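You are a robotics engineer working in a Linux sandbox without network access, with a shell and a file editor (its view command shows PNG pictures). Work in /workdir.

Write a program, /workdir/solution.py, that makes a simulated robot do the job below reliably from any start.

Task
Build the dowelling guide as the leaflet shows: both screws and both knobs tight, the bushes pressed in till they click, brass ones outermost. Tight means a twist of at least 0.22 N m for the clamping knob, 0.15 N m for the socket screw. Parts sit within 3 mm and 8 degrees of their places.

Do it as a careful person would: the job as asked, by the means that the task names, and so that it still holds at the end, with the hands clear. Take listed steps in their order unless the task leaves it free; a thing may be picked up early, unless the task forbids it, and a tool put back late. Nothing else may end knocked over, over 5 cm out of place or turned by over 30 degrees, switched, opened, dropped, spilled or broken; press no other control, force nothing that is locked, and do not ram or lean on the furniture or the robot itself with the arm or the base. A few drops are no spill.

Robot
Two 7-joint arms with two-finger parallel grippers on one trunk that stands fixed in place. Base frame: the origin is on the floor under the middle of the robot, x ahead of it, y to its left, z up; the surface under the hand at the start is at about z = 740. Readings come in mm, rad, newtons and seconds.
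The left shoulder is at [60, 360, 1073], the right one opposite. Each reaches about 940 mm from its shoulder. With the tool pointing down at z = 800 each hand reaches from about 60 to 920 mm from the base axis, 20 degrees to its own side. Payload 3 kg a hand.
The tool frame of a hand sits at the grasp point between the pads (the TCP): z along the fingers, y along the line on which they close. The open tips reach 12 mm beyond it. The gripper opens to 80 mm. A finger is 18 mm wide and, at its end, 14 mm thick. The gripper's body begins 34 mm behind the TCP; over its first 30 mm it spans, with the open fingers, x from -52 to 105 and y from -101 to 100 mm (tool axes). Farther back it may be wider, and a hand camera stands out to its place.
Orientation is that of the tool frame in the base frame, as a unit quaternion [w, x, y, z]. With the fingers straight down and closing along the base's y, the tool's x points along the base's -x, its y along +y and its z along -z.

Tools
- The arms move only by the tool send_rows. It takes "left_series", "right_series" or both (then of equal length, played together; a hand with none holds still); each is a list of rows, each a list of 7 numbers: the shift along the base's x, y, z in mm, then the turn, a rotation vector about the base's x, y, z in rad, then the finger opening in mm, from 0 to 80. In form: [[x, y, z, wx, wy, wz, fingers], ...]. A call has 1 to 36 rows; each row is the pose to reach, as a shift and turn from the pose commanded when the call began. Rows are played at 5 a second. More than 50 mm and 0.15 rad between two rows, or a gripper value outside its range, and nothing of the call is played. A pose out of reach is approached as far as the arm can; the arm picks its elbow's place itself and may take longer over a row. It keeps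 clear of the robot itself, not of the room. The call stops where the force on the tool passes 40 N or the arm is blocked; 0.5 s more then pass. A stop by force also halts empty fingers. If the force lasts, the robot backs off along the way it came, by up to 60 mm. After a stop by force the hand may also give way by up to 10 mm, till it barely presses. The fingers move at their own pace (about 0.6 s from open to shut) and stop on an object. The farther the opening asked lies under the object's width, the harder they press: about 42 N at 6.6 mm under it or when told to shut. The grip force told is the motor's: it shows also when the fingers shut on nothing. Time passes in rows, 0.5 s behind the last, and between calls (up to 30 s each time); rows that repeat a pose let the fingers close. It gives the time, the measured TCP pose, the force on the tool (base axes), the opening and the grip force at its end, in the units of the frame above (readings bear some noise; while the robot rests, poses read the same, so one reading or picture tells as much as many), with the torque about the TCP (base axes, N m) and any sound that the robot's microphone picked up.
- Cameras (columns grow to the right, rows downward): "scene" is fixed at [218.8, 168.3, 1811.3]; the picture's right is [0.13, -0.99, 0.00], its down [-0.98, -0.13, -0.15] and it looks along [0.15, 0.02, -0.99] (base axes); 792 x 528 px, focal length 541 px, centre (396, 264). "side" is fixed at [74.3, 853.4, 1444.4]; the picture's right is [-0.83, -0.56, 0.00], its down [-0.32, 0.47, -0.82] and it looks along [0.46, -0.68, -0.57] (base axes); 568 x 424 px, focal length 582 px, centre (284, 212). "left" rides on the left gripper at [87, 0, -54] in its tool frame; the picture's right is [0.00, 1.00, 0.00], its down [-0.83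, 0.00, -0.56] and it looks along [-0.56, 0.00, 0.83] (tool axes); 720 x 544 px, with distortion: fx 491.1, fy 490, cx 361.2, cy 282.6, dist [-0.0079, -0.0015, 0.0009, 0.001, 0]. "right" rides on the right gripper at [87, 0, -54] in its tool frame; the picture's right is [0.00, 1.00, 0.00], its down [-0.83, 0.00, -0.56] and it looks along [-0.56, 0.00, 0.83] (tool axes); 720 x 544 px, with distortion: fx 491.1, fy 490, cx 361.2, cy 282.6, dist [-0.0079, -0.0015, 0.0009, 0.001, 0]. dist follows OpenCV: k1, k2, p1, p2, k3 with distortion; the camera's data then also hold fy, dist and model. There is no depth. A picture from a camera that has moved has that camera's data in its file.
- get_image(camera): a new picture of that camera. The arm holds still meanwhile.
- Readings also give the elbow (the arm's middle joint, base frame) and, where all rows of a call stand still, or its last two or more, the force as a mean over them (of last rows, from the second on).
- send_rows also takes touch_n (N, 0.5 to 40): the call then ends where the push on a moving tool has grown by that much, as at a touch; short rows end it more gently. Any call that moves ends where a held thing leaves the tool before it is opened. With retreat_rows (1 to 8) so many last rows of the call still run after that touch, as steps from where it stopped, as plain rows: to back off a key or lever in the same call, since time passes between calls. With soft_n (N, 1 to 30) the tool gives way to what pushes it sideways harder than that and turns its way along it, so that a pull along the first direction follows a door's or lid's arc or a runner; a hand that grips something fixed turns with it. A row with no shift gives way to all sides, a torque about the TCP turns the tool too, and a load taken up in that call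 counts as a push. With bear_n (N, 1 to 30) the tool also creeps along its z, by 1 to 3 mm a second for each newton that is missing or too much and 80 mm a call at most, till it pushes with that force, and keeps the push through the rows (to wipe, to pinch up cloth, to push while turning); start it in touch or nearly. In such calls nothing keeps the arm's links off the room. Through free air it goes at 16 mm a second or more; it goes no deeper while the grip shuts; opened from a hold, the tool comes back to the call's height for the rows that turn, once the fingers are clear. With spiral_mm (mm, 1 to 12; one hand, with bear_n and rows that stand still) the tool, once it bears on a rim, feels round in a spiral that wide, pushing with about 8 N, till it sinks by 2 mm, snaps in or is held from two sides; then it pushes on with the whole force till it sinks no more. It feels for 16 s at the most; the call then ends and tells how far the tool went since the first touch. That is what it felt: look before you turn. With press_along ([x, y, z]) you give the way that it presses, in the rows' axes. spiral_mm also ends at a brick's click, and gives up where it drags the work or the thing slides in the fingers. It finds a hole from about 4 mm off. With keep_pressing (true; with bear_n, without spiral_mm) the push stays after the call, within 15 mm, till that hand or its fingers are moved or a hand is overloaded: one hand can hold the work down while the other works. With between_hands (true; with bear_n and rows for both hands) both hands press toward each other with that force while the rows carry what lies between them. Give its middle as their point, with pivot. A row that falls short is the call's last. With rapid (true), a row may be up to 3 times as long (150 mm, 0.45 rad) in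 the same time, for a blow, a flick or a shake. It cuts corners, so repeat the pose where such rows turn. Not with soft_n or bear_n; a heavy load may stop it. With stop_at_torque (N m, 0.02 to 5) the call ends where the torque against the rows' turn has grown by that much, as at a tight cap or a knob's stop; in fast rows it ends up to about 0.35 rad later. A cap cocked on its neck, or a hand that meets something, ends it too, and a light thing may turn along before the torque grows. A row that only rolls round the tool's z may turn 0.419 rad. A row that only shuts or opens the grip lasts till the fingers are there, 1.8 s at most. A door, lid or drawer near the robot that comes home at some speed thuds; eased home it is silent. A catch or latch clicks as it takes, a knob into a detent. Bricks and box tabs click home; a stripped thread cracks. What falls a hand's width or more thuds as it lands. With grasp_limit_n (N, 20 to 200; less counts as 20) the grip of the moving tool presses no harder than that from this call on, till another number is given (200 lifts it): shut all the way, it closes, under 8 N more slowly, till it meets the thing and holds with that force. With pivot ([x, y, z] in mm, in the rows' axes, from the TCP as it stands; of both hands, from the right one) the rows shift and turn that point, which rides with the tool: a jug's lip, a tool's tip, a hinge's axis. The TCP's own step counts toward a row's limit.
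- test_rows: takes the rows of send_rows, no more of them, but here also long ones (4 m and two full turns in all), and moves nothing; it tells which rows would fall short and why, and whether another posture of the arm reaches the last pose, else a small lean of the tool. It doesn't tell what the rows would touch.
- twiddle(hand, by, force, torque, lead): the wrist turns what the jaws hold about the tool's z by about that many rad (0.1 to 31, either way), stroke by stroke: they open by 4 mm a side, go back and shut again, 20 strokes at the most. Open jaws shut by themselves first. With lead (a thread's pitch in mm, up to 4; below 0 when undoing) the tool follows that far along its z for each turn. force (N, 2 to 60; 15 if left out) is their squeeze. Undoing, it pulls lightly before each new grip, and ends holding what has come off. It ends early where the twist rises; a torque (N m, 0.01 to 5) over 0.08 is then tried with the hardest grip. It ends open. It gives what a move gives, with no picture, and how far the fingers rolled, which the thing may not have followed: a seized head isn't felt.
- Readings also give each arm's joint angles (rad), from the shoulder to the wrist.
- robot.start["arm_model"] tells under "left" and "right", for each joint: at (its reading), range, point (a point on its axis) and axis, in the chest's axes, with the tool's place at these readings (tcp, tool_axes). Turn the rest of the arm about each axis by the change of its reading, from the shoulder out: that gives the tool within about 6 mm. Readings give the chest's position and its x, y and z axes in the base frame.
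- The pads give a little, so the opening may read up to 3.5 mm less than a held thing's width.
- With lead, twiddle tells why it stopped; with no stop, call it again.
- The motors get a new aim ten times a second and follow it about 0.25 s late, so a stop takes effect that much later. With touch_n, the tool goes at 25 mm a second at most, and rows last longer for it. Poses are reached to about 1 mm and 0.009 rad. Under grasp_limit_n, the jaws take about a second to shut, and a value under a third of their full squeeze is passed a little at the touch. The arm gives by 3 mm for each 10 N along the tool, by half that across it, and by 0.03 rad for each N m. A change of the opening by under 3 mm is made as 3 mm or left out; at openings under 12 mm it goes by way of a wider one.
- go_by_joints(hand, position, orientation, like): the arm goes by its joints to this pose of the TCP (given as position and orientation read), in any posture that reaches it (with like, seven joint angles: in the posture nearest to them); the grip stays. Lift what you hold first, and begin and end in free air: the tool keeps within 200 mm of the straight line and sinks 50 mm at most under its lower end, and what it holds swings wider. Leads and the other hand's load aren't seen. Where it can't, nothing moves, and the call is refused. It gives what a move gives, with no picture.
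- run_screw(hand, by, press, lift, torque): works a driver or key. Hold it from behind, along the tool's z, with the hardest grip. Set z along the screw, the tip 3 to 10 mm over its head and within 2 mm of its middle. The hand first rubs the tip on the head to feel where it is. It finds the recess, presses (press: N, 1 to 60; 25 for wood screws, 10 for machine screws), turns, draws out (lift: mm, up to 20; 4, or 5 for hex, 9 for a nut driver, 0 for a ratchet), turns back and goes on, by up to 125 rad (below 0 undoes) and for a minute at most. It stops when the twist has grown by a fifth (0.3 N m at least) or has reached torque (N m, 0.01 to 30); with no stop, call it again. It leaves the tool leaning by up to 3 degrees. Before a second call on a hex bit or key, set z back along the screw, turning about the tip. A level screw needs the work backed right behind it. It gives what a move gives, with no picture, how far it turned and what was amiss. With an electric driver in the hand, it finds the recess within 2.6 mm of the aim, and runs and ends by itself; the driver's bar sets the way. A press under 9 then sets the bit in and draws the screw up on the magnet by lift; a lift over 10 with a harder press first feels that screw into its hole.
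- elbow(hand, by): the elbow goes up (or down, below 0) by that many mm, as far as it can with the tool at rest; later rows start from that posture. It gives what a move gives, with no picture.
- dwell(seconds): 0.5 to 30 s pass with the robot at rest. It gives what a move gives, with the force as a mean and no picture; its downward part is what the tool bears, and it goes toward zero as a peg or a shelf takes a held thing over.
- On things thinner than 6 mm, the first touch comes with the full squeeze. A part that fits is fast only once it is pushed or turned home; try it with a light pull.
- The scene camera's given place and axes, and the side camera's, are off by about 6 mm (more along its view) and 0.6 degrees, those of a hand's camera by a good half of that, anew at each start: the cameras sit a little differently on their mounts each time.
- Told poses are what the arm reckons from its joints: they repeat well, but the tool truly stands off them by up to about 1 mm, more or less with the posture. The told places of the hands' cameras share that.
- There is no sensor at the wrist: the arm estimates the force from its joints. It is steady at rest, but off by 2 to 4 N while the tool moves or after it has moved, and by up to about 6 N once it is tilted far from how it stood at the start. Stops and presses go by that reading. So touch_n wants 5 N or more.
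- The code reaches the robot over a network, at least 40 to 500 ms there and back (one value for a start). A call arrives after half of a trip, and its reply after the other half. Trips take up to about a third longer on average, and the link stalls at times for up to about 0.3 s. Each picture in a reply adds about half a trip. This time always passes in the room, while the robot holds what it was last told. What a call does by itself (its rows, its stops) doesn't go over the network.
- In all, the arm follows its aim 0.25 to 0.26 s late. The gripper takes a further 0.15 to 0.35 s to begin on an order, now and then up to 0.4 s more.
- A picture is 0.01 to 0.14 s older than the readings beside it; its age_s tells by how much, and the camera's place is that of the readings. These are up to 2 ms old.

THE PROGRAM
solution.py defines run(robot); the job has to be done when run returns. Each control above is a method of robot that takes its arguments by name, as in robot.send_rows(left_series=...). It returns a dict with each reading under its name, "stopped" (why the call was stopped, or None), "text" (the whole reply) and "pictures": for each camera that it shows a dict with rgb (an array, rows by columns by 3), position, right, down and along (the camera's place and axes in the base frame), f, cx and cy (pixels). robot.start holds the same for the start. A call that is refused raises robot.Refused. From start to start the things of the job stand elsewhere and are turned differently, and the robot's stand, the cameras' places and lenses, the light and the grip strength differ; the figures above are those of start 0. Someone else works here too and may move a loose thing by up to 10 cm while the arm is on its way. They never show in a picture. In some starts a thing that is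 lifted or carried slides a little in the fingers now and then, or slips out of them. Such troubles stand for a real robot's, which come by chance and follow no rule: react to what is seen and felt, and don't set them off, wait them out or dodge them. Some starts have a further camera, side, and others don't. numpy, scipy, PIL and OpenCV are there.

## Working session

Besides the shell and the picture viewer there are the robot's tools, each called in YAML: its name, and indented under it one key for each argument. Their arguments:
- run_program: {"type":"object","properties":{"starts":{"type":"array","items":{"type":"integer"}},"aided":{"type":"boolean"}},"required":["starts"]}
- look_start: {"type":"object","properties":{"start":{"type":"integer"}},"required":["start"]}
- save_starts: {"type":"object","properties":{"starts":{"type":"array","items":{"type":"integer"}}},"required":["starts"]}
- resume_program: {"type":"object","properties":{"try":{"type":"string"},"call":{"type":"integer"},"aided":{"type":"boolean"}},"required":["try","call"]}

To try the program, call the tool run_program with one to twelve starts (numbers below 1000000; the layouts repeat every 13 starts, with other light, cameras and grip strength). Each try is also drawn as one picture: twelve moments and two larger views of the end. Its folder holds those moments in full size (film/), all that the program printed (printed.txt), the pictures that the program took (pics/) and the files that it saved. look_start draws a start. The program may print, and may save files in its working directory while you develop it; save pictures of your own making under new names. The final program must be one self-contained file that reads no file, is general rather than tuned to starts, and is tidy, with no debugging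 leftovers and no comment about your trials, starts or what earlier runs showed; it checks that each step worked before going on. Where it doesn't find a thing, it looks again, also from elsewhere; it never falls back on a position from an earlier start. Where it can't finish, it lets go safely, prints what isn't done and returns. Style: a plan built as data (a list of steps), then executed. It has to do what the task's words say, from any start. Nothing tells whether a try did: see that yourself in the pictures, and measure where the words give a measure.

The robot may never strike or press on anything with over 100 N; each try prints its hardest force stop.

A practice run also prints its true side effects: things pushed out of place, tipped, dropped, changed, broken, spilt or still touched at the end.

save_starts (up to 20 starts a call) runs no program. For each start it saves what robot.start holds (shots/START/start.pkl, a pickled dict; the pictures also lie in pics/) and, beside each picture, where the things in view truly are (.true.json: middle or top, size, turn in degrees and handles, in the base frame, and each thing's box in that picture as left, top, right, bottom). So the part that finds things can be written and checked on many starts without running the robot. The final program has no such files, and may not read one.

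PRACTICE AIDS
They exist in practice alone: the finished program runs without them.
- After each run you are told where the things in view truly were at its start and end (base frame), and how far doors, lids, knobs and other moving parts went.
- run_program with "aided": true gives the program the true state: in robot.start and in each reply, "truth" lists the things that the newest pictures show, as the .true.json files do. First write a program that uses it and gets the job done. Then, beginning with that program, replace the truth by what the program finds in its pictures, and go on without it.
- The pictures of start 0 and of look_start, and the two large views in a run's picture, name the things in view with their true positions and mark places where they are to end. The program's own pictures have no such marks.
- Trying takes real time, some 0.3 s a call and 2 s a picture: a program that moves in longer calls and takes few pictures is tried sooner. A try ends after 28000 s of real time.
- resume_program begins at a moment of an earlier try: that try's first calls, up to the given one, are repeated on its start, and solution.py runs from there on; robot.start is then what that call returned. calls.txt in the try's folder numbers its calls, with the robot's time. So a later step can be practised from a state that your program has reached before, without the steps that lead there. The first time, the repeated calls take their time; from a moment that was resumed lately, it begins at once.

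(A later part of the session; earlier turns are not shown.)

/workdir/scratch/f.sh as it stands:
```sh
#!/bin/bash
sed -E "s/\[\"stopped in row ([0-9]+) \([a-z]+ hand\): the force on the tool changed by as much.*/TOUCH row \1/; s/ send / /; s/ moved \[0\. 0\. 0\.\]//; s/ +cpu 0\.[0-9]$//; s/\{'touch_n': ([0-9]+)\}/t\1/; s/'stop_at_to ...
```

run_program:
  starts: [146,153,147,143,144,145,148,149]
  aided: true

```text
start 146: the program ran to its end; ended at 1982 s after 1039 calls; force stops 4, the hardest at 43 N; side effects: none; picture: runs/041_start146/film.png
truly, at the start (base frame, mm): dowelling guide base middle [481.0, 115.0, 788.0], turned -90.0 degrees; aluminium stop bar middle [575.0, 115.0, 761.0], turned -90.0 degrees; blue guide plate middle [382.0, 115.0, 757.0], turned -90.0 degrees; spacer block middle [269.0, 324.0, 761.0], turned 65.0 degrees; wide washer middle [492.0, 300.0, 767.0], turned -90.0 degrees; spacer block middle [310.0, -50.0, 763.0], turned -85.0 degrees; wide washer middle [548.0, 300.0, 767.0], turned -90.0 degrees; clamping knob middle [365.0, 260.0, 765.0], turned 94.0 degrees; socket screw middle [643.0, 145.0, 745.0], turned 52.0 degrees; clamping knob middle [646.0, -1.0, 755.0], turned -103.0 degrees; socket screw middle [262.0, 143.0, 748.0], turned -54.0 degrees; brass bush middle [581.0, 230.0, 762.0], turned -57.0 degrees; steel bush middle [265.0, -58.0, 753.0], turned 127.0 degrees; steel bush middle [239.0, 11.0, 750.0], turned 15.0 degrees; brass bush middle [263.0, 184.0, 753.0], turned -29.0 degrees; t-handle hex key middle [582.0, -75.0, 810.0], turned -90.0 degrees
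truly, at the end (base frame, mm): dowelling guide base middle [483.0, 117.0, 788.0], turned -91.0 degrees; aluminium stop bar middle [512.0, 117.0, 784.0], turned -91.0 degrees; blue guide plate middle [463.0, 118.0, 805.0], turned -91.0 degrees; spacer block middle [465.0, 204.0, 789.0], turned 90.0 degrees; wide washer middle [465.0, 204.0, 811.0], turned -136.0 degrees; spacer block middle [461.0, 32.0, 789.0], turned -1.0 degrees; wide washer middle [461.0, 31.0, 811.0], turned -180.0 degrees; clamping knob middle [465.0, 204.0, 825.0], turned 85.0 degrees; socket screw middle [512.0, 163.0, 785.0], turned -142.0 degrees; clamping knob middle [462.0, 32.0, 825.0], turned 142.0 degrees; socket screw middle [510.0, 71.0, 785.0], turned 101.0 degrees; brass bush middle [462.0, 64.0, 810.0], turned -115.0 degrees; steel bush middle [464.0, 136.0, 810.0], turned 142.0 degrees; steel bush middle [463.0, 100.0, 810.0], turned 113.0 degrees; brass bush middle [464.0, 172.0, 810.0], turned -71.0 degrees; pale filler stick middle [366.0, 457.0, 765.0], turned 90.0 degrees
set a knob on its stud: the fingers shut to 40.3 mm on the knob
set a knob on its stud: the fingers shut to 40.6 mm on the knob
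The dowelling guide is built.
last step 23 calls 1039 sim 1981.7 real 3175 cpu 254

start 153: the program ran to its end; ended at 2751 s after 1322 calls; force stops 0; side effects: dowel knob2 is still touched; picture: runs/041_start153/film.png
truly, at the start (base frame, mm): 
truly, at the end (base frame, mm): dowelling guide base middle [509.0, 11.0, 788.0], turned -95.0 degrees; aluminium stop bar middle [537.0, 8.0, 784.0], turned -95.0 degrees; blue guide plate middle [411.0, 21.0, 757.0], turned -95.0 degrees; spacer block middle [473.0, 174.0, 763.0], turned -7.0 degrees; wide washer middle [538.0, 195.0, 767.0], turned -95.0 degrees; spacer block middle [353.0, -178.0, 763.0], turned -71.0 degrees; wide washer middle [593.0, 190.0, 767.0], turned -95.0 degrees; clamping knob middle [356.0, 127.0, 765.0], turned 134.0 degrees; socket screw middle [461.0, -242.0, 745.0], turned -84.0 degrees; clamping knob middle [107.0, -41.0, 153.0], turned -74.0 degrees; socket screw middle [542.0, 54.0, 785.0], turned 115.0 degrees; brass bush middle [290.0, 252.0, 750.0], turned -29.0 degrees; steel bush middle [339.0, -106.0, 762.0], turned 148.0 degrees; steel bush middle [384.0, -112.0, 762.0], turned -159.0 degrees; brass bush middle [683.0, 54.0, 749.0], turned 17.0 degrees; cork rubbing block middle [422.0, 423.0, 758.0], turned -82.0 degrees
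set a socket screw in the bar: the socket screw lies where the fingers cannot get at it
set a socket screw in the bar: the socket screw lies where the fingers cannot get at it
set a socket screw in the bar: the socket screw lies where the fingers cannot get at it
set a socket screw in the bar: the socket screw lies where the fingers cannot get at it
set a socket screw in the bar: the socket screw lies where the fingers cannot get at it
set a socket screw in the bar: the socket screw lies where the fingers cannot get at it
set a socket screw in the bar: the socket screw lies where the fingers cannot get at it
set a socket screw in the bar: the socket screw lies where the fingers cannot get at it
Not done: set a socket screw in the bar; run a socket screw in; tighten a socket screw; tighten a socket screw; put the hex key back in its stand; put a spacer on its stud; put a spacer on its stud; put the guide plate on the studs; put a washer on its stud; put a washer on its stud; set a knob on its stud; tighten a knob; set a knob on its stud; tighten a knob; press a brass bush in; press a steel bush in; press a steel bush in; press a brass bush in; take the hands away
last step 6 calls 1322 sim 2751.3 real 3395 cpu 748

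start 147: the program ran to its end; ended at 1619 s after 969 calls; force stops 2, the hardest at 44 N; side effects: none; picture: runs/041_start147/film.png
truly, at the start (base frame, mm): dowelling guide base middle [531.0, -85.0, 788.0], turned -90.0 degrees; aluminium stop bar middle [641.0, -48.0, 761.0], turned 54.0 degrees; blue guide plate middle [432.0, -85.0, 757.0], turned -90.0 degrees; spacer block middle [341.0, 48.0, 763.0], turned 158.0 degrees; wide washer middle [542.0, 100.0, 767.0], turned -90.0 degrees; spacer block middle [359.0, -190.0, 763.0], turned -10.0 degrees; wide washer middle [598.0, 100.0, 767.0], turned -90.0 degrees; clamping knob middle [405.0, 146.0, 765.0], turned 76.0 degrees; socket screw middle [672.0, -143.0, 748.0], turned -99.0 degrees; clamping knob middle [342.0, -247.0, 765.0], turned -117.0 degrees; socket screw middle [542.0, -231.0, 757.0], turned -30.0 degrees; brass bush middle [604.0, 51.0, 762.0], turned -111.0 degrees; steel bush middle [290.0, -77.0, 750.0], turned -14.0 degrees; steel bush middle [334.0, -147.0, 762.0], turned -95.0 degrees; brass bush middle [665.0, -208.0, 753.0], turned -107.0 degrees; t-handle hex key middle [632.0, -275.0, 810.0], turned -90.0 degrees
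truly, at the end (base frame, mm): dowelling guide base middle [534.0, -84.0, 788.0], turned -90.0 degrees; aluminium stop bar middle [562.0, -84.0, 784.0], turned 90.0 degrees; blue guide plate middle [514.0, -84.0, 805.0], turned -90.0 degrees; spacer block middle [514.0, 2.0, 789.0], turned 179.0 degrees; wide washer middle [514.0, 2.0, 811.0], turned -173.0 degrees; spacer block middle [514.0, -169.0, 789.0], turned -1.0 degrees; wide washer middle [513.0, -170.0, 811.0], turned -161.0 degrees; clamping knob middle [514.0, 2.0, 825.0], turned 12.0 degrees; socket screw middle [562.0, -130.0, 785.0], turned -171.0 degrees; clamping knob middle [514.0, -170.0, 825.0], turned -86.0 degrees; socket screw middle [562.0, -38.0, 785.0], turned 177.0 degrees; brass bush middle [514.0, -30.0, 810.0], turned -47.0 degrees; steel bush middle [514.0, -102.0, 810.0], turned 55.0 degrees; steel bush middle [514.0, -66.0, 810.0], turned -54.0 degrees; brass bush middle [514.0, -138.0, 810.0], turned -38.0 degrees; caddy middle [492.0, -451.0, 755.0], turned -90.0 degrees
press a brass bush in: the brass bush is no longer where it was
The dowelling guide is built.
last step 23 calls 969 sim 1618.9 real 2891 cpu 231

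start 143: the program ran to its end; ended at 1523 s after 715 calls; force stops 2, the hardest at 46 N; side effects: none; picture: runs/041_start143/film.png
truly, at the start (base frame, mm): dowelling guide base middle [481.0, 115.0, 788.0], turned -90.0 degrees; aluminium stop bar middle [576.0, 126.0, 761.0], turned -86.0 degrees; blue guide plate middle [382.0, 115.0, 757.0], turned -90.0 degrees; spacer block middle [345.0, 270.0, 763.0], turned -128.0 degrees; wide washer middle [492.0, 300.0, 767.0], turned -90.0 degrees; spacer block middle [620.0, -22.0, 754.0], turned 90.0 degrees; wide washer middle [548.0, 300.0, 767.0], turned -90.0 degrees; clamping knob middle [423.0, 313.0, 765.0], turned 9.0 degrees; socket screw middle [627.0, 123.0, 746.0], turned 168.0 degrees; clamping knob middle [286.0, 197.0, 765.0], turned -164.0 degrees; socket screw middle [332.0, -100.0, 757.0], turned -105.0 degrees; brass bush middle [265.0, 75.0, 753.0], turned -3.0 degrees; steel bush middle [263.0, -12.0, 753.0], turned 12.0 degrees; steel bush middle [530.0, 249.0, 762.0], turned 71.0 degrees; brass bush middle [324.0, -6.0, 762.0], turned -56.0 degrees; t-handle hex key middle [582.0, -75.0, 810.0], turned -90.0 degrees
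truly, at the end (base frame, mm): dowelling guide base middle [482.0, 117.0, 788.0], turned -90.0 degrees; aluminium stop bar middle [511.0, 117.0, 784.0], turned -90.0 degrees; blue guide plate middle [462.0, 117.0, 805.0], turned -90.0 degrees; spacer block middle [463.0, 203.0, 789.0], turned 179.0 degrees; wide washer middle [463.0, 203.0, 811.0], turned 158.0 degrees; wide washer middle [462.0, 31.0, 811.0], turned -180.0 degrees; clamping knob middle [463.0, 203.0, 825.0], turned -48.0 degrees; socket screw middle [510.0, 71.0, 785.0], turned -63.0 degrees; clamping knob middle [462.0, 31.0, 825.0], turned 152.0 degrees; socket screw middle [511.0, 163.0, 785.0], turned -65.0 degrees; brass bush middle [463.0, 171.0, 810.0], turned -22.0 degrees; steel bush middle [462.0, 135.0, 810.0], turned 24.0 degrees; steel bush middle [462.0, 99.0, 810.0], turned 113.0 degrees; brass bush middle [462.0, 63.0, 810.0], turned -78.0 degrees; pale filler stick middle [366.0, 457.0, 765.0], turned 90.0 degrees; dark filler stick middle [366.0, 407.0, 765.0], turned 90.0 degrees
The dowelling guide is built.
last step 23 calls 715 sim 1522.4 real 2734 cpu 121

start 144: the program ran to its end; ended at 1595 s after 806 calls; force stops 1, the hardest at 44 N; side effects: none; picture: runs/041_start144/film.png
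truly, at the start (base frame, mm): dowelling guide base middle [539.0, 47.0, 788.0], turned -79.0 degrees; aluminium stop bar middle [670.0, 105.0, 752.0], turned -92.0 degrees; blue guide plate middle [432.0, 65.0, 757.0], turned -90.0 degrees; spacer block middle [329.0, 210.0, 763.0], turned 40.0 degrees; wide washer middle [542.0, 250.0, 767.0], turned -90.0 degrees; spacer block middle [319.0, -165.0, 761.0], turned 107.0 degrees; wide washer middle [598.0, 250.0, 767.0], turned -90.0 degrees; clamping knob middle [474.0, 245.0, 765.0], turned -98.0 degrees; socket screw middle [296.0, -80.0, 746.0], turned -61.0 degrees; clamping knob middle [366.0, 40.0, 765.0], turned -173.0 degrees; socket screw middle [522.0, -92.0, 757.0], turned -108.0 degrees; brass bush middle [448.0, -149.0, 762.0], turned -112.0 degrees; steel bush middle [313.0, 298.0, 753.0], turned -65.0 degrees; steel bush middle [283.0, 143.0, 750.0], turned 68.0 degrees; brass bush middle [647.0, -38.0, 762.0], turned -90.0 degrees; t-handle hex key middle [632.0, -125.0, 810.0], turned -90.0 degrees
truly, at the end (base frame, mm): dowelling guide base middle [540.0, 44.0, 788.0], turned -79.0 degrees; aluminium stop bar middle [567.0, 50.0, 784.0], turned -79.0 degrees; blue guide plate middle [520.0, 41.0, 805.0], turned -79.0 degrees; spacer block middle [505.0, 125.0, 789.0], turned 10.0 degrees; wide washer middle [504.0, 126.0, 811.0], turned 153.0 degrees; spacer block middle [536.0, -43.0, 789.0], turned 11.0 degrees; wide washer middle [536.0, -44.0, 811.0], turned -134.0 degrees; clamping knob middle [504.0, 125.0, 825.0], turned 153.0 degrees; socket screw middle [576.0, 4.0, 785.0], turned -120.0 degrees; clamping knob middle [536.0, -44.0, 825.0], turned 107.0 degrees; socket screw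 middle [559.0, 95.0, 785.0], turned 180.0 degrees; brass bush middle [510.0, 94.0, 810.0], turned -69.0 degrees; steel bush middle [517.0, 58.0, 810.0], turned -72.0 degrees; steel bush middle [523.0, 23.0, 810.0], turned 77.0 degrees; brass bush middle [530.0, -12.0, 810.0], turned -35.0 degrees; cork rubbing block middle [422.0, 473.0, 758.0], turned -82.0 degrees
The dowelling guide is built.
last step 23 calls 806 sim 1595.3 real 2908 cpu 150

start 145: the program ran to its end; ended at 1694 s after 939 calls; force stops 2, the hardest at 44 N; side effects: none; picture: runs/041_start145/film.png
truly, at the start (base frame, mm): dowelling guide base middle [581.0, -85.0, 788.0], turned -90.0 degrees; aluminium stop bar middle [675.0, -85.0, 761.0], turned -90.0 degrees; blue guide plate middle [482.0, -85.0, 757.0], turned -90.0 degrees; spacer block middle [717.0, 129.0, 758.0], turned -151.0 degrees; wide washer middle [592.0, 100.0, 767.0], turned -90.0 degrees; spacer block middle [359.0, -296.0, 754.0], turned 177.0 degrees; wide washer middle [648.0, 100.0, 767.0], turned -90.0 degrees; clamping knob middle [471.0, 154.0, 765.0], turned -150.0 degrees; socket screw middle [489.0, -217.0, 757.0], turned -173.0 degrees; clamping knob middle [340.0, -142.0, 759.0], turned -93.0 degrees; socket screw middle [567.0, 62.0, 757.0], turned 61.0 degrees; brass bush middle [496.0, 82.0, 762.0], turned 37.0 degrees; steel bush middle [425.0, 87.0, 762.0], turned -16.0 degrees; steel bush middle [435.0, -195.0, 762.0], turned 89.0 degrees; brass bush middle [603.0, 50.0, 762.0], turned -112.0 degrees; dark filler stick middle [466.0, 207.0, 765.0], turned 90.0 degrees
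truly, at the end (base frame, mm): dowelling guide base middle [587.0, -84.0, 788.0], turned -91.0 degrees; aluminium stop bar middle [615.0, -84.0, 784.0], turned -91.0 degrees; blue guide plate middle [567.0, -83.0, 805.0], turned -91.0 degrees; spacer block middle [568.0, 3.0, 789.0], turned -91.0 degrees; wide washer middle [567.0, 3.0, 811.0], turned 104.0 degrees; spacer block middle [566.0, -169.0, 789.0], turned -90.0 degrees; wide washer middle [566.0, -169.0, 811.0], turned 151.0 degrees; clamping knob middle [568.0, 3.0, 825.0], turned -146.0 degrees; socket screw middle [615.0, -38.0, 785.0], turned 144.0 degrees; clamping knob middle [566.0, -169.0, 825.0], turned -150.0 degrees; socket screw middle [614.0, -130.0, 785.0], turned -110.0 degrees; brass bush middle [567.0, -29.0, 810.0], turned 22.0 degrees; steel bush middle [567.0, -65.0, 810.0], turned -20.0 degrees; steel bush middle [567.0, -101.0, 810.0], turned 94.0 degrees; brass bush middle [566.0, -137.0, 810.0], turned -113.0 degrees; caddy middle [542.0, -451.0, 755.0], turned -90.0 degrees
set a socket screw in the bar: the socket screw slipped out of the right hand
The dowelling guide is built.
last step 23 calls 939 sim 1693.9 real 3148 cpu 223

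start 148: the program ran to its end; ended at 2116 s after 1048 calls; force stops 5, the hardest at 45 N; side effects: none; picture: runs/041_start148/film.png
truly, at the start (base frame, mm): dowelling guide base middle [531.0, 65.0, 788.0], turned -90.0 degrees; aluminium stop bar middle [643.0, 112.0, 761.0], turned -71.0 degrees; blue guide plate middle [432.0, 65.0, 757.0], turned -90.0 degrees; spacer block middle [313.0, 188.0, 758.0], turned 134.0 degrees; wide washer middle [542.0, 250.0, 767.0], turned -90.0 degrees; spacer block middle [299.0, 126.0, 753.0], turned 14.0 degrees; wide washer middle [598.0, 250.0, 767.0], turned -90.0 degrees; clamping knob middle [415.0, 299.0, 765.0], turned 45.0 degrees; socket screw middle [460.0, -170.0, 757.0], turned -179.0 degrees; clamping knob middle [447.0, -92.0, 765.0], turned 100.0 degrees; socket screw middle [611.0, -44.0, 757.0], turned -11.0 degrees; brass bush middle [284.0, 61.0, 750.0], turned -109.0 degrees; steel bush middle [338.0, -18.0, 762.0], turned 13.0 degrees; steel bush middle [460.0, 199.0, 762.0], turned 98.0 degrees; brass bush middle [673.0, 2.0, 753.0], turned -97.0 degrees; t-handle hex key middle [632.0, -125.0, 810.0], turned -90.0 degrees
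truly, at the end (base frame, mm): dowelling guide base middle [545.0, 68.0, 788.0], turned -94.0 degrees; aluminium stop bar middle [572.0, 66.0, 784.0], turned -94.0 degrees; blue guide plate middle [524.0, 70.0, 805.0], turned -95.0 degrees; spacer block middle [532.0, 155.0, 789.0], turned -94.0 degrees; wide washer middle [532.0, 155.0, 811.0], turned 150.0 degrees; spacer block middle [518.0, -17.0, 789.0], turned -95.0 degrees; wide washer middle [518.0, -16.0, 811.0], turned 146.0 degrees; clamping knob middle [531.0, 155.0, 825.0], turned -32.0 degrees; socket screw middle [569.0, 20.0, 785.0], turned -127.0 degrees; clamping knob middle [518.0, -16.0, 825.0], turned -35.0 degrees; socket screw middle [576.0, 112.0, 785.0], turned -100.0 degrees; brass bush middle [529.0, 124.0, 810.0], turned 17.0 degrees; steel bush middle [526.0, 88.0, 810.0], turned -30.0 degrees; steel bush middle [523.0, 52.0, 810.0], turned 34.0 degrees; brass bush middle [520.0, 16.0, 810.0], turned -27.0 degrees; cork rubbing block middle [422.0, 473.0, 758.0], turned -82.0 degrees
set a socket screw in the bar: the socket screw slipped out of the left hand
set a knob on its stud: the knob slipped out of the left hand
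The dowelling guide is built.
last step 23 calls 1048 sim 2115.9 real 3619 cpu 248

start 149: the program ran to its end; ended at 1910 s after 869 calls; force stops 1, the hardest at 40 N; side effects: none; picture: runs/041_start149/film.png
truly, at the start (base frame, mm): dowelling guide base middle [531.0, -35.0, 788.0], turned -90.0 degrees; aluminium stop bar middle [625.0, -35.0, 761.0], turned -90.0 degrees; blue guide plate middle [432.0, -35.0, 757.0], turned -90.0 degrees; spacer block middle [308.0, 103.0, 754.0], turned -94.0 degrees; wide washer middle [542.0, 150.0, 767.0], turned -90.0 degrees; spacer block middle [425.0, -209.0, 763.0], turned 33.0 degrees; wide washer middle [598.0, 150.0, 767.0], turned -90.0 degrees; clamping knob middle [315.0, 183.0, 756.0], turned 82.0 degrees; socket screw middle [540.0, -191.0, 757.0], turned 179.0 degrees; clamping knob middle [312.0, -114.0, 756.0], turned -88.0 degrees; socket screw middle [618.0, -146.0, 757.0], turned 92.0 degrees; brass bush middle [375.0, 170.0, 762.0], turned 78.0 degrees; steel bush middle [339.0, -2.0, 762.0], turned 79.0 degrees; steel bush middle [356.0, -43.0, 762.0], turned -90.0 degrees; brass bush middle [500.0, -172.0, 762.0], turned -55.0 degrees; t-handle hex key middle [632.0, -225.0, 810.0], turned -90.0 degrees
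truly, at the end (base frame, mm): dowelling guide base middle [534.0, -33.0, 788.0], turned -90.0 degrees; aluminium stop bar middle [562.0, -33.0, 784.0], turned -90.0 degrees; blue guide plate middle [432.0, -35.0, 757.0], turned -90.0 degrees; spacer block middle [308.0, 103.0, 754.0], turned -94.0 degrees; wide washer middle [542.0, 150.0, 767.0], turned -90.0 degrees; spacer block middle [422.0, -211.0, 763.0], turned 41.0 degrees; wide washer middle [598.0, 150.0, 767.0], turned -90.0 degrees; clamping knob middle [315.0, 183.0, 756.0], turned 82.0 degrees; socket screw middle [561.0, -79.0, 785.0], turned 95.0 degrees; clamping knob middle [312.0, -114.0, 756.0], turned -88.0 degrees; socket screw middle [562.0, 13.0, 785.0], turned -128.0 degrees; brass bush middle [375.0, 170.0, 762.0], turned 78.0 degrees; steel bush middle [339.0, -2.0, 762.0], turned 79.0 degrees; steel bush middle [356.0, -43.0, 762.0], turned -90.0 degrees; brass bush middle [451.0, 136.0, 762.0], turned -85.0 degrees; cork rubbing block middle [422.0, 373.0, 758.0], turned -82.0 degrees
tighten a socket screw: the socket screw is not to be seen in its place
tighten a socket screw: the socket screw is not to be seen in its place
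tighten a socket screw: the socket screw is not to be seen in its place
tighten a socket screw: the socket screw is not to be seen in its place
tighten a socket screw: the socket screw is not to be seen in its place
tighten a socket screw: the socket screw is not to be seen in its place
tighten a socket screw: the socket screw is not to be seen in its place
tighten a socket screw: the socket screw is not to be seen in its place
Not done: tighten a socket screw; tighten a socket screw; put the hex key back in its stand; put a spacer on its stud; put a spacer on its stud; put the guide plate on the studs; put a washer on its stud; put a washer on its stud; set a knob on its stud; tighten a knob; set a knob on its stud; tighten a knob; press a brass bush in; press a steel bush in; press a steel bush in; press a brass bush in; take the hands away
last step 8 calls 869 sim 1910.0 real 3580 cpu 164
```

```bash
cd /workdir; cat scratch/g.sh; cat scratch/tr.sh; grep -n "^STEP\|^PRINT" runs/041_start149/trace.txt | cut -c1-150; grep -n "thread_left" runs/041_start149/trace.txt | cut -c1-220 | head -30
```

```text
#!/bin/bash
# usage: g.sh run fromstep tostep kindregex [maxlines]  (summary lines of some steps)
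awk -v a=$2 -v b=$3 '/^STEP/{n=$2} n>=a && n<=b' /workdir/runs/$1*/trace.txt | grep -E "^(STEP|plan_|inspect|refit_load|PRINT|set_aside|hand_over|DROP|RECOV|FILLED)|^refit (True|False) ($4)|^      ($4)|heard|limit at" | /workdir/scratch/f.sh ${6:-170} | head -${5:-60}
#!/bin/bash
# usage: tr.sh run from to [width]   (trace between two call numbers, condensed)
awk -v a=$2 -v b=$3 '/^   #/{n=substr($1,2)+0} n>=a && n<=b' /workdir/runs/$1*/trace.txt | sed -E "s/\[\"stopped in row ([0-9]+) \([a-z]+ hand\): the force on the tool changed by as much.*/TOUCH row \1/; s/ moved \[0\. 0\. 0\.\]//; s/ +cpu 0\.[0-9]$//; s/\{'touch_n': ([0-9]+)\}/t\1/; s/ send / /; s/socket screw/screw/" | cut -c1-${4:-200}
1:STEP 0 find the base and the parts call 0 t 0.0 real 0
79:STEP 1 lay the stop bar in the recess call 57 t 70.5 real 111
108:STEP 2 set a socket screw in the bar call 78 t 117.0 real 161
169:STEP 3 run a socket screw in call 127 t 196.1 real 286
214:STEP 4 set a socket screw in the bar call 167 t 281.2 real 436
402:STEP 5 run a socket screw in call 320 t 577.5 real 848
447:STEP 6 tighten a socket screw call 360 t 663.1 real 1003
478:PRINT tighten a socket screw: the socket screw is not to be seen in its place
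596:PRINT tighten a socket screw: the socket screw is not to be seen in its place
696:PRINT tighten a socket screw: the socket screw is not to be seen in its place
795:PRINT tighten a socket screw: the socket screw is not to be seen in its place
904:PRINT tighten a socket screw: the socket screw is not to be seen in its place
1021:PRINT tighten a socket screw: the socket screw is not to be seen in its place
1138:PRINT tighten a socket screw: the socket screw is not to be seen in its place
1237:PRINT tighten a socket screw: the socket screw is not to be seen in its place
1238:STEP 7 put down what the hands hold call 856 t 1890.2 real 3545
1255:STEP 8 take the hands away call 867 t 1906.6 real 3577
1257:PRINT Not done: tighten a socket screw; tighten a socket screw; put the hex key back in its stand; put a spacer on its stud; put a spacer on its 
172:   #132 pic 44 left thread_left
175:thread_left 5.50 socket screw [556.3  13.9 790.5] yaw 3.5 tilt 0.0 err[ 0.3 -0.1 -0.5] yaw 74.0 tilt 0 [0.56, 0.54, 1.16, 1.16]
210:   #167 pic 45 left thread_left
213:thread_left -0.09 socket screw [556.5  14.3 784.9] yaw -7.4 tilt 0.0 err[ 0.5  0.3 -0.1] yaw -102.0 tilt 0 [1.29, 1.29, 0.52, 0.53]
405:   #325 pic 86 right thread_left
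408:thread_left 5.64 socket screw [558.7 -78.3 790.6] yaw 164.6 tilt 0.0 err[ 0.7 -0.3 -0.4] yaw -87.0 tilt 0 [0.51, 0.52, 1.03, 1.03]
443:   #360 pic 87 right thread_left
446:thread_left -2.53 socket screw [558.3 -77.9 782.5] yaw 109.1 tilt 0.0 err[-0.7  1.1 -2.5] yaw 96.0 tilt 0 [0.97, 0.41, 0.34, 0.23]
474:   #378 pic 92 right thread_left
477:thread_left RAISED [0.78, 1.06, 0.33, 0.29, 0.25, 0.18]
573:   #441 pic 115 right thread_left
576:thread_left 5.73 socket screw [558.6  15.2 790.7] yaw -7.1 tilt 0.0 err[-1.4  3.2  5.7] yaw -104.0 tilt 0 [0.43, 0.76, 0.72, 0.71]
592:   #450 pic 118 right thread_left
595:thread_left RAISED [0.8, 1.0, 0.34, 0.34, 0.22, 0.2]
692:   #514 pic 141 right thread_left
695:thread_left RAISED [0.75, 0.74, 0.42, 0.38, 0.28, 0.29]
791:   #577 pic 164 right thread_left
794:thread_left RAISED [0.57, 0.81, 0.47, 0.49, 0.44, 0.38]
900:   #651 pic 190 right thread_left
903:thread_left RAISED [0.73, 1.04, 0.47, 0.47, 0.24, 0.19]
998:   #713 pic 213 right thread_left
1001:thread_left 3.32 socket screw [558.7  12.7 788.3] yaw -5.9 tilt 0.0 err[-2.3  0.7  3.3] yaw -128.0 tilt 0 [0.49, 0.52, 0.58, 0.56]
1017:   #722 pic 216 right thread_left
1020:thread_left RAISED [0.67, 0.9, 0.45, 0.46, 0.38, 0.38]
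1115:   #784 pic 239 right thread_left
1118:thread_left -1.32 socket screw [559.   15.2 783.7] yaw -4.9 tilt 0.0 err[-3.   2.2 -1.3] yaw -128.0 tilt 0 [0.55, 0.54, 0.41, 0.32]
1134:   #793 pic 242 right thread_left
1137:thread_left RAISED [0.78, 0.92, 0.44, 0.45, 0.45, 0.34]
1233:   #856 pic 265 right thread_left
1236:thread_left RAISED [0.8, 0.9, 0.47, 0.44, 0.47, 0.45]
```

```bash
cd /workdir; grep -n "^STEP\|^PRINT\|^plan_drag\|^set_aside\|^plan_pick" runs/041_start153/trace.txt | cut -c1-230 | head -90
```

```text
1:STEP 0 find the base and the parts call 0 t 0.0 real 0
101:STEP 1 lay the stop bar in the recess call 88 t 164.5 real 223
102:plan_pick NONE moved [0. 0. 0.]  cpu 4.5
114:plan_pick NONE moved [0. 0. 0.]  cpu 3.5
115:plan_drag left [710.3   2.  770.4] lean 12 shift [  0. 100.   0.] moved [0. 0. 0.]  cpu 22.4
200:plan_pick cost 39.4 left p[702.2  76.4 764.8] lean 18 yaw -94 held[ 0.  47.9 25.4] psi 8 w 22 o 35 moved [0. 0. 0.]  cpu 1.0
228:STEP 2 set a socket screw in the bar call 198 t 393.8 real 489
229:plan_pick cost 111.4 right p[ 487.3 -214.6  771.6] lean 23 yaw 83 held[ 4.5 15.2 16. ] psi 90 w 32 o 52 moved [0. 0. 0.]  cpu 8.1
230:plan_pick cost 147.3 right p[ 535.4 -222.7  771.8] lean 30 yaw -105 held[-0.2 15.4 16. ] psi 90 w 32 o 45 moved [0. 0. 0.]  cpu 3.5
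239:plan_pick cost 111.6 right p[ 487.3 -214.9  772.2] lean 24 yaw 83 held[ 4.5 15.2 16. ] psi 90 w 32 o 52 moved [0. 0. 0.]  cpu 5.7
240:plan_pick cost 147.3 right p[ 535.4 -222.7  771.8] lean 30 yaw -105 held[-0.2 15.4 16. ] psi 90 w 32 o 45 moved [0. 0. 0.]  cpu 3.6
241:plan_drag left [ 473.6 -211.4  777. ] lean 0 shift [-13.9   8.    0. ] moved [0. 0. 0.]  cpu 13.5
325:plan_pick cost 106.2 right p[ 490.4 -210.8  771. ] lean 15 yaw 85 held[ 4.1 13.5 16. ] psi 90 w 32 o 44 moved [0. 0. 0.]  cpu 3.8
326:plan_pick cost 144.5 right p[ 535.4 -223.   770.5] lean 23 yaw -106 held[-0.5 14.2 16. ] psi 90 w 32 o 45 moved [0. 0. 0.]  cpu 3.0
334:plan_pick cost 106.9 left p[ 468.3 -205.2  766.8] lean 7 yaw -181 held[-1.7  6.5 40.1] psi 75 w 13 o 26 moved [0. 0. 0.]  cpu 4.5
335:plan_pick cost 144.5 right p[ 535.4 -223.   770.5] lean 23 yaw -106 held[-0.5 14.2 16. ] psi 90 w 32 o 45 moved [0. 0. 0.]  cpu 3.1
336:plan_drag right [ 478.3 -217.5  779.8] lean 12 shift [54.2 -9.6  0. ] moved [0. 0. 0.]  cpu 4.5
419:plan_pick cost 107.3 right p[ 545.4 -224.5  767.3] lean 15 yaw 86 held[10.6 10.6 16. ] psi 90 w 32 o 48 moved [0. 0. 0.]  cpu 3.3
420:plan_pick NONE moved [0. 0. 0.]  cpu 2.6
428:plan_pick cost 104.7 right p[ 545.7 -220.9  767.3] lean 22 yaw -96 held[ 7.  10.4 16. ] psi 90 w 32 o 48 moved [0. 0. 0.]  cpu 3.5
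429:plan_pick NONE moved [0. 0. 0.]  cpu 2.5
442:plan_pick cost 45.0 right p[386.1 185.1 765.3] lean 1 yaw 0 held[ 0.   8.1 13.1] psi 83 w 8 o 20 moved [0. 0. 0.]  cpu 10.3
450:set_aside    cpu 10.4
451:plan_pick cost 51.7 right p[386.7 185.3 765.5] lean 1 yaw 0 held[ 0.  10.  13.3] psi 83 w 8 o 20 moved [0. 0. 0.]  cpu 5.9
461:plan_pick cost 46.3 right p[384.4 185.4 765.5] lean 1 yaw -1 held[ 0.   9.1 13.2] psi 83 w 8 o 20 moved [0. 0. 0.]  cpu 10.1
510:STEP 3 run a socket screw in call 440 t 920.0 real 1092
555:STEP 4 set a socket screw in the bar call 479 t 1008.2 real 1251
556:plan_pick NONE moved [0. 0. 0.]  cpu 2.5
567:plan_pick NONE moved [0. 0. 0.]  cpu 2.6
568:plan_drag () moved [0. 0. 0.]  cpu 0.5
569:PRINT set a socket screw in the bar: the socket screw lies where the fingers cannot get at it
645:plan_pick NONE moved [0. 0. 0.]  cpu 2.7
655:plan_pick NONE moved [0. 0. 0.]  cpu 2.8
656:plan_drag right [ 540.5 -230.3  766.8] lean 12 shift [-48.   0.   0.] moved [0. 0. 0.]  cpu 8.1
732:plan_pick NONE moved [0. 0. 0.]  cpu 2.6
742:plan_pick NONE moved [0. 0. 0.]  cpu 2.8
743:plan_drag () moved [0. 0. 0.]  cpu 0.6
744:PRINT set a socket screw in the bar: the socket screw lies where the fingers cannot get at it
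829:plan_pick NONE moved [0. 0. 0.]  cpu 2.8
839:plan_pick NONE moved [0. 0. 0.]  cpu 2.7
840:plan_drag right [ 508.5 -231.3  768.8] lean 12 shift [-98.5  17.4   0. ] moved [0. 0. 0.]  cpu 5.6
943:plan_pick NONE moved [0. 0. 0.]  cpu 2.8
953:plan_pick NONE moved [0. 0. 0.]  cpu 2.9
954:plan_drag () moved [0. 0. 0.]  cpu 0.6
955:PRINT set a socket screw in the bar: the socket screw lies where the fingers cannot get at it
1039:plan_pick NONE moved [0. 0. 0.]  cpu 2.5
1051:plan_pick NONE moved [0. 0. 0.]  cpu 2.5
1052:plan_drag () moved [0. 0. 0.]  cpu 0.5
1053:PRINT set a socket screw in the bar: the socket screw lies where the fingers cannot get at it
1143:plan_pick NONE moved [0. 0. 0.]  cpu 2.7
1155:plan_pick NONE moved [0. 0. 0.]  cpu 2.9
1156:plan_drag () moved [0. 0. 0.]  cpu 0.6
1157:PRINT set a socket screw in the bar: the socket screw lies where the fingers cannot get at it
1248:plan_pick NONE moved [0. 0. 0.]  cpu 2.8
1260:plan_pick NONE moved [0. 0. 0.]  cpu 2.7
1261:plan_drag () moved [0. 0. 0.]  cpu 0.6
1262:PRINT set a socket screw in the bar: the socket screw lies where the fingers cannot get at it
1353:plan_pick NONE moved [0. 0. 0.]  cpu 2.6
1363:plan_pick NONE moved [0. 0. 0.]  cpu 2.8
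1364:plan_drag () moved [0. 0. 0.]  cpu 0.7
1365:PRINT set a socket screw in the bar: the socket screw lies where the fingers cannot get at it
1451:plan_pick NONE moved [0. 0. 0.]  cpu 2.8
1463:plan_pick NONE moved [0. 0. 0.]  cpu 3.0
1464:plan_drag () moved [0. 0. 0.]  cpu 0.6
1465:PRINT set a socket screw in the bar: the socket screw lies where the fingers cannot get at it
1466:STEP 5 put down what the hands hold call 1319 t 2737.5 real 3385
1467:STEP 6 take the hands away call 1319 t 2737.5 real 3385
1470:PRINT Not done: set a socket screw in the bar; run a socket screw in; tighten a socket screw; tighten a socket screw; put the hex key back in its stand; put a spacer on its stud; put a spacer on its stud; put the guide plate 
```

```bash
cd /workdir; scratch/tr.sh 041_start149 356 378 220; cat scratch/y2.py; cat scratch/y1.py
```

```text
   #356 658.1 r 1 {'grasp_limit_n': 20} p[559.0, -79.3, 806.0] F[-1.2, 1.1, -0.6] T-0.11 w11.9 
   #357 660.4 r 6  p[558.9, -79.6, 806.1] F[-1.4, 3.9, 2.4] T0.12 w12.2 
   #358 661.5 r 1  p[559.0, -79.8, 805.1] F[0.4, 2.7, 2.4] T0.04 w25.2 
   #359 663.1 r 5  p[558.7, -79.4, 851.0] F[0.0, 2.2, -0.3] T-0.23 w25.2 
   #360 pic 87 right thread_left
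refit True base [531.  -34.3 788. ] yaw 0.1 tilt 0.0 err[ 1.  -0.3 -0. ] yaw -89.0 tilt 0 moved [-0.5  0.4  0. ] [0.65]
refit True stop bar [557.5 -31.5 784. ] yaw 1.9 tilt 0.0 err[-0.5  2.5 -0. ] yaw -89.0 tilt 0 [1.18]
thread_left -2.53 screw [558.3 -77.9 782.5] yaw 109.1 tilt 0.0 err[-0.7  1.1 -2.5] yaw 96.0 tilt 0 [0.97, 0.41, 0.34, 0.23]
STEP 6 tighten a screw call 360 t 663.1 real 1003
plan_pick cost 3.7 right p[ 632.2 -224.7  857.9] lean 0 yaw 90 held[  0.    0.  104.7] psi 0 w 16 o 28  cpu 1.2
   #362 665.6 r 2  p[558.6, -79.7, 867.4] F[-0.1, 3.1, -0.8] T-0.2 w25.2 
   #363 667.9 r 5  p[632.2, -223.9, 900.3] F[0.9, 1.9, -1.0] T0.18 w28.4 
   #364 pic 88 right approach
refit True hex key [ 632.  -224.7  809.2] yaw 0.2 tilt 0.1 err[-0.   0.3 -0.8] yaw -90.0 tilt 0 moved [-0.2  0.1  0. ] [0.98]
   #365 669.1 r 3  p[632.5, -225.8, 887.3] F[-1.1, 2.1, 1.5] T0.23 w28.4 
   #366 671.1 r 7 t7 p[632.4, -225.5, 858.5] F[0.2, 2.6, 0.6] T0.15 w28.4 
   #367 672.3 r 1  p[632.3, -225.3, 858.0] F[0.4, 1.8, 0.2] T0.18 w15.9 
   #368 674.3 r 7  p[631.8, -225.2, 908.0] F[-0.5, 1.9, -1.5] T-0.11 w15.9 
   #369 pic 89 right pick
refit_load hex key [ 631.3 -224.5  860. ] yaw 0.4 tilt 0.2 err[0.3 0.5 0. ] yaw -90.0 tilt 0 grasp [-0.   0.3 48. ] rot 0.3  [1.31]
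plan_put cost 1.4 right p[556.3  14.7 906. ] lean 0 yaw 92 held[  0.3   0.2 104. ] psi 0 w 17 o 29
plan_put cost 1.4 right p[556.3  14.7 906. ] lean 0 yaw 92 held[  0.3   0.2 104. ] psi 0 w 17 o 29
   #371 678.1 r 11  p[557.0, 13.5, 957.7] F[-1.2, 3.3, -1.3] T0.11 w15.9 
   #372 pic 90 right aim_at
refit_load hex key [556.7  14.  909.9] yaw 1.8 tilt 0.0 err[-0.3 -0.  -0.1] yaw -88.0 tilt 0 grasp [ 0.   0.2 47.8] rot 0.4  [1.3]
refit True base [530.1 -34.1 788. ] yaw 0.7 tilt 0.0 err[ 0.1 -0.1 -0. ] yaw -89.0 tilt 0 moved [-0.8  0.1 -0. ] [0.66]
refit True stop bar [556.6 -31.1 784. ] yaw 2.5 tilt 0.0 err[-1.4  2.9 -0. ] yaw -89.0 tilt 0 [1.0]
   #373 680.3 r 7  p[554.2, 14.7, 910.2] F[0.5, 2.3, -1.1] T0.19 w15.9 
   #374 pic 91 right aim_at
refit_load hex key [553.6  15.2 862.3] yaw 2.3 tilt 0.1 err[-0.4  0.2 -0.7] yaw -87.0 tilt 0 grasp [-0.   0.5 47.9] rot 0.2  [1.21]
refit True base [530.  -34.1 788. ] yaw 0.8 tilt 0.0 err[ 0.  -0.1 -0. ] yaw -89.0 tilt 0 moved [-0.1  0.  -0. ] [0.65]
refit True stop bar [556.5 -31.  784. ] yaw 2.6 tilt 0.0 err[-1.5  3.  -0. ] yaw -89.0 tilt 0 [0.84]
   #375 681.5 r 2  p[554.8, 15.5, 911.2] F[-0.3, 1.6, -1.6] T0.17 w15.9 
   #376 744.2 run_ r 0 {'by': 12, 'press': 10, 'lift': 5, 'torque': 0.45} p[554.5, 16.9, 904.4] F[-0.5, 1.1, 1.8] T0.14 w15.9 ['turned: 0.0', 'stopped: the bit has found no recess']
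   #377 746.0 r 6  p[554.0, 17.3, 929.5] F[0.6, 2.5, -1.5] T-0.1 w15.9 
   #378 pic 92 right thread_left
refit True base [530.3 -33.8 788. ] yaw 0.6 tilt 0.0 err[ 0.3  0.2 -0. ] yaw -89.0 tilt 0 moved [ 0.3  0.3 -0. ] [0.78]
refit True stop bar [556.9 -30.8 784. ] yaw 2.5 tilt 0.0 err[-1.1  3.2 -0. ] yaw -89.0 tilt 0 [1.06]
thread_left RAISED [0.78, 1.06, 0.33, 0.29, 0.25, 0.18]
PRINT tighten a screw: the socket screw is not to be seen in its place
plan_put cost 0.7 right p[ 631.5 -224.5  858.9] lean 0 yaw 90 held[  0.4   0.2 103.9] psi 0 w 17 o 29
exec(open('/workdir/scratch/v2.py').read())
L=load(sys.argv[1]); save('o',[mkview(L[int(k)]).rgb for k in sys.argv[2:]],2)
exec(open('/workdir/scratch/v2.py').read())
import sys
run=sys.argv[1]
L=load(run)
ims=[]
for i,l in enumerate(L):
    if l['tag']!='thread_left': continue
    if len(sys.argv)>2 and str(i) not in sys.argv[2:]: continue
    v=mkview(l); w=mkworld(l['world']); st=pickle.load(open('/workdir/shots/0/start.pkl','rb'))
    cell=Cell(NS(start=st)); cell.world=w
    tcp=np.array(l['st'][l['cam']+'_position'])
    seats=[s for s in SCREW_SEATS+KNOB_SEATS if w.all(s.anchor) and w.all(s.kind)]
    seats=[s for s in seats if np.linalg.norm(occupant(cell,s).pose.p[:2]-s.pose(w).p[:2])<5]
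    seat=min(seats,key=lambda s:np.linalg.norm(s.pose(w).p[:2]-tcp[:2]))
    thing=occupant(cell,seat); cell.refit_seat(seat,v)
    bottom,others=seat.pose(w).p-seat.thread*Z,w.beside(thing)
    out=[]
    for sl in (0.1,0.2,0.3,0.5):
        finds=[]
        for rise, spun in product(np.linspace(0, seat.thread, 4), {0, seat.kind.period / 3, -seat.kind.period / 3}):
            pose = fit(thing.shape, Pose(bottom + rise * Z, turn(Z, spun) @ thing.pose.R), [v],(sl, sl, 3, 0.01, 0.01, 10), (8, 5, 3, 2), others)
            finds.append((merit(thing.kind, pose, [v], others), pose))
        worth,pose=likeliest(finds)
        t=Thing(thing.kind,pose)
        free=fit(thing.shape,pose,[v],(3,3,0.01,0.01,0.01,5),(6,4,3,2),others)
        T=[x for x in l['truth'] or [] if NAMES[t.kind.name] in x['name']]
        e=t.middle-min(T,key=lambda x:np.linalg.norm(x['centre']-t.middle))['centre'] if T else np.zeros(3)
        out.append(f"{worth:.2f}/{merit(thing.kind,free,[v],others):.2f} h{pose.p[2]-bottom[2]:5.2f} ez{e[2]:5.2f}")
        if sl==0.1: ims+=[draw(v,thing.shape,pose,size=420,others=others),draw(v,thing.shape,free,size=420,others=others)]
    print(run,i,seat.kind.name[:6],' | '.join(out))
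if len(sys.argv)>2: save('o',ims,2)
```

```bash
cd /workdir; timeout 200 python3 scratch/y2.py 041_start149 87 92 115 118
```

```text
(no output)
```

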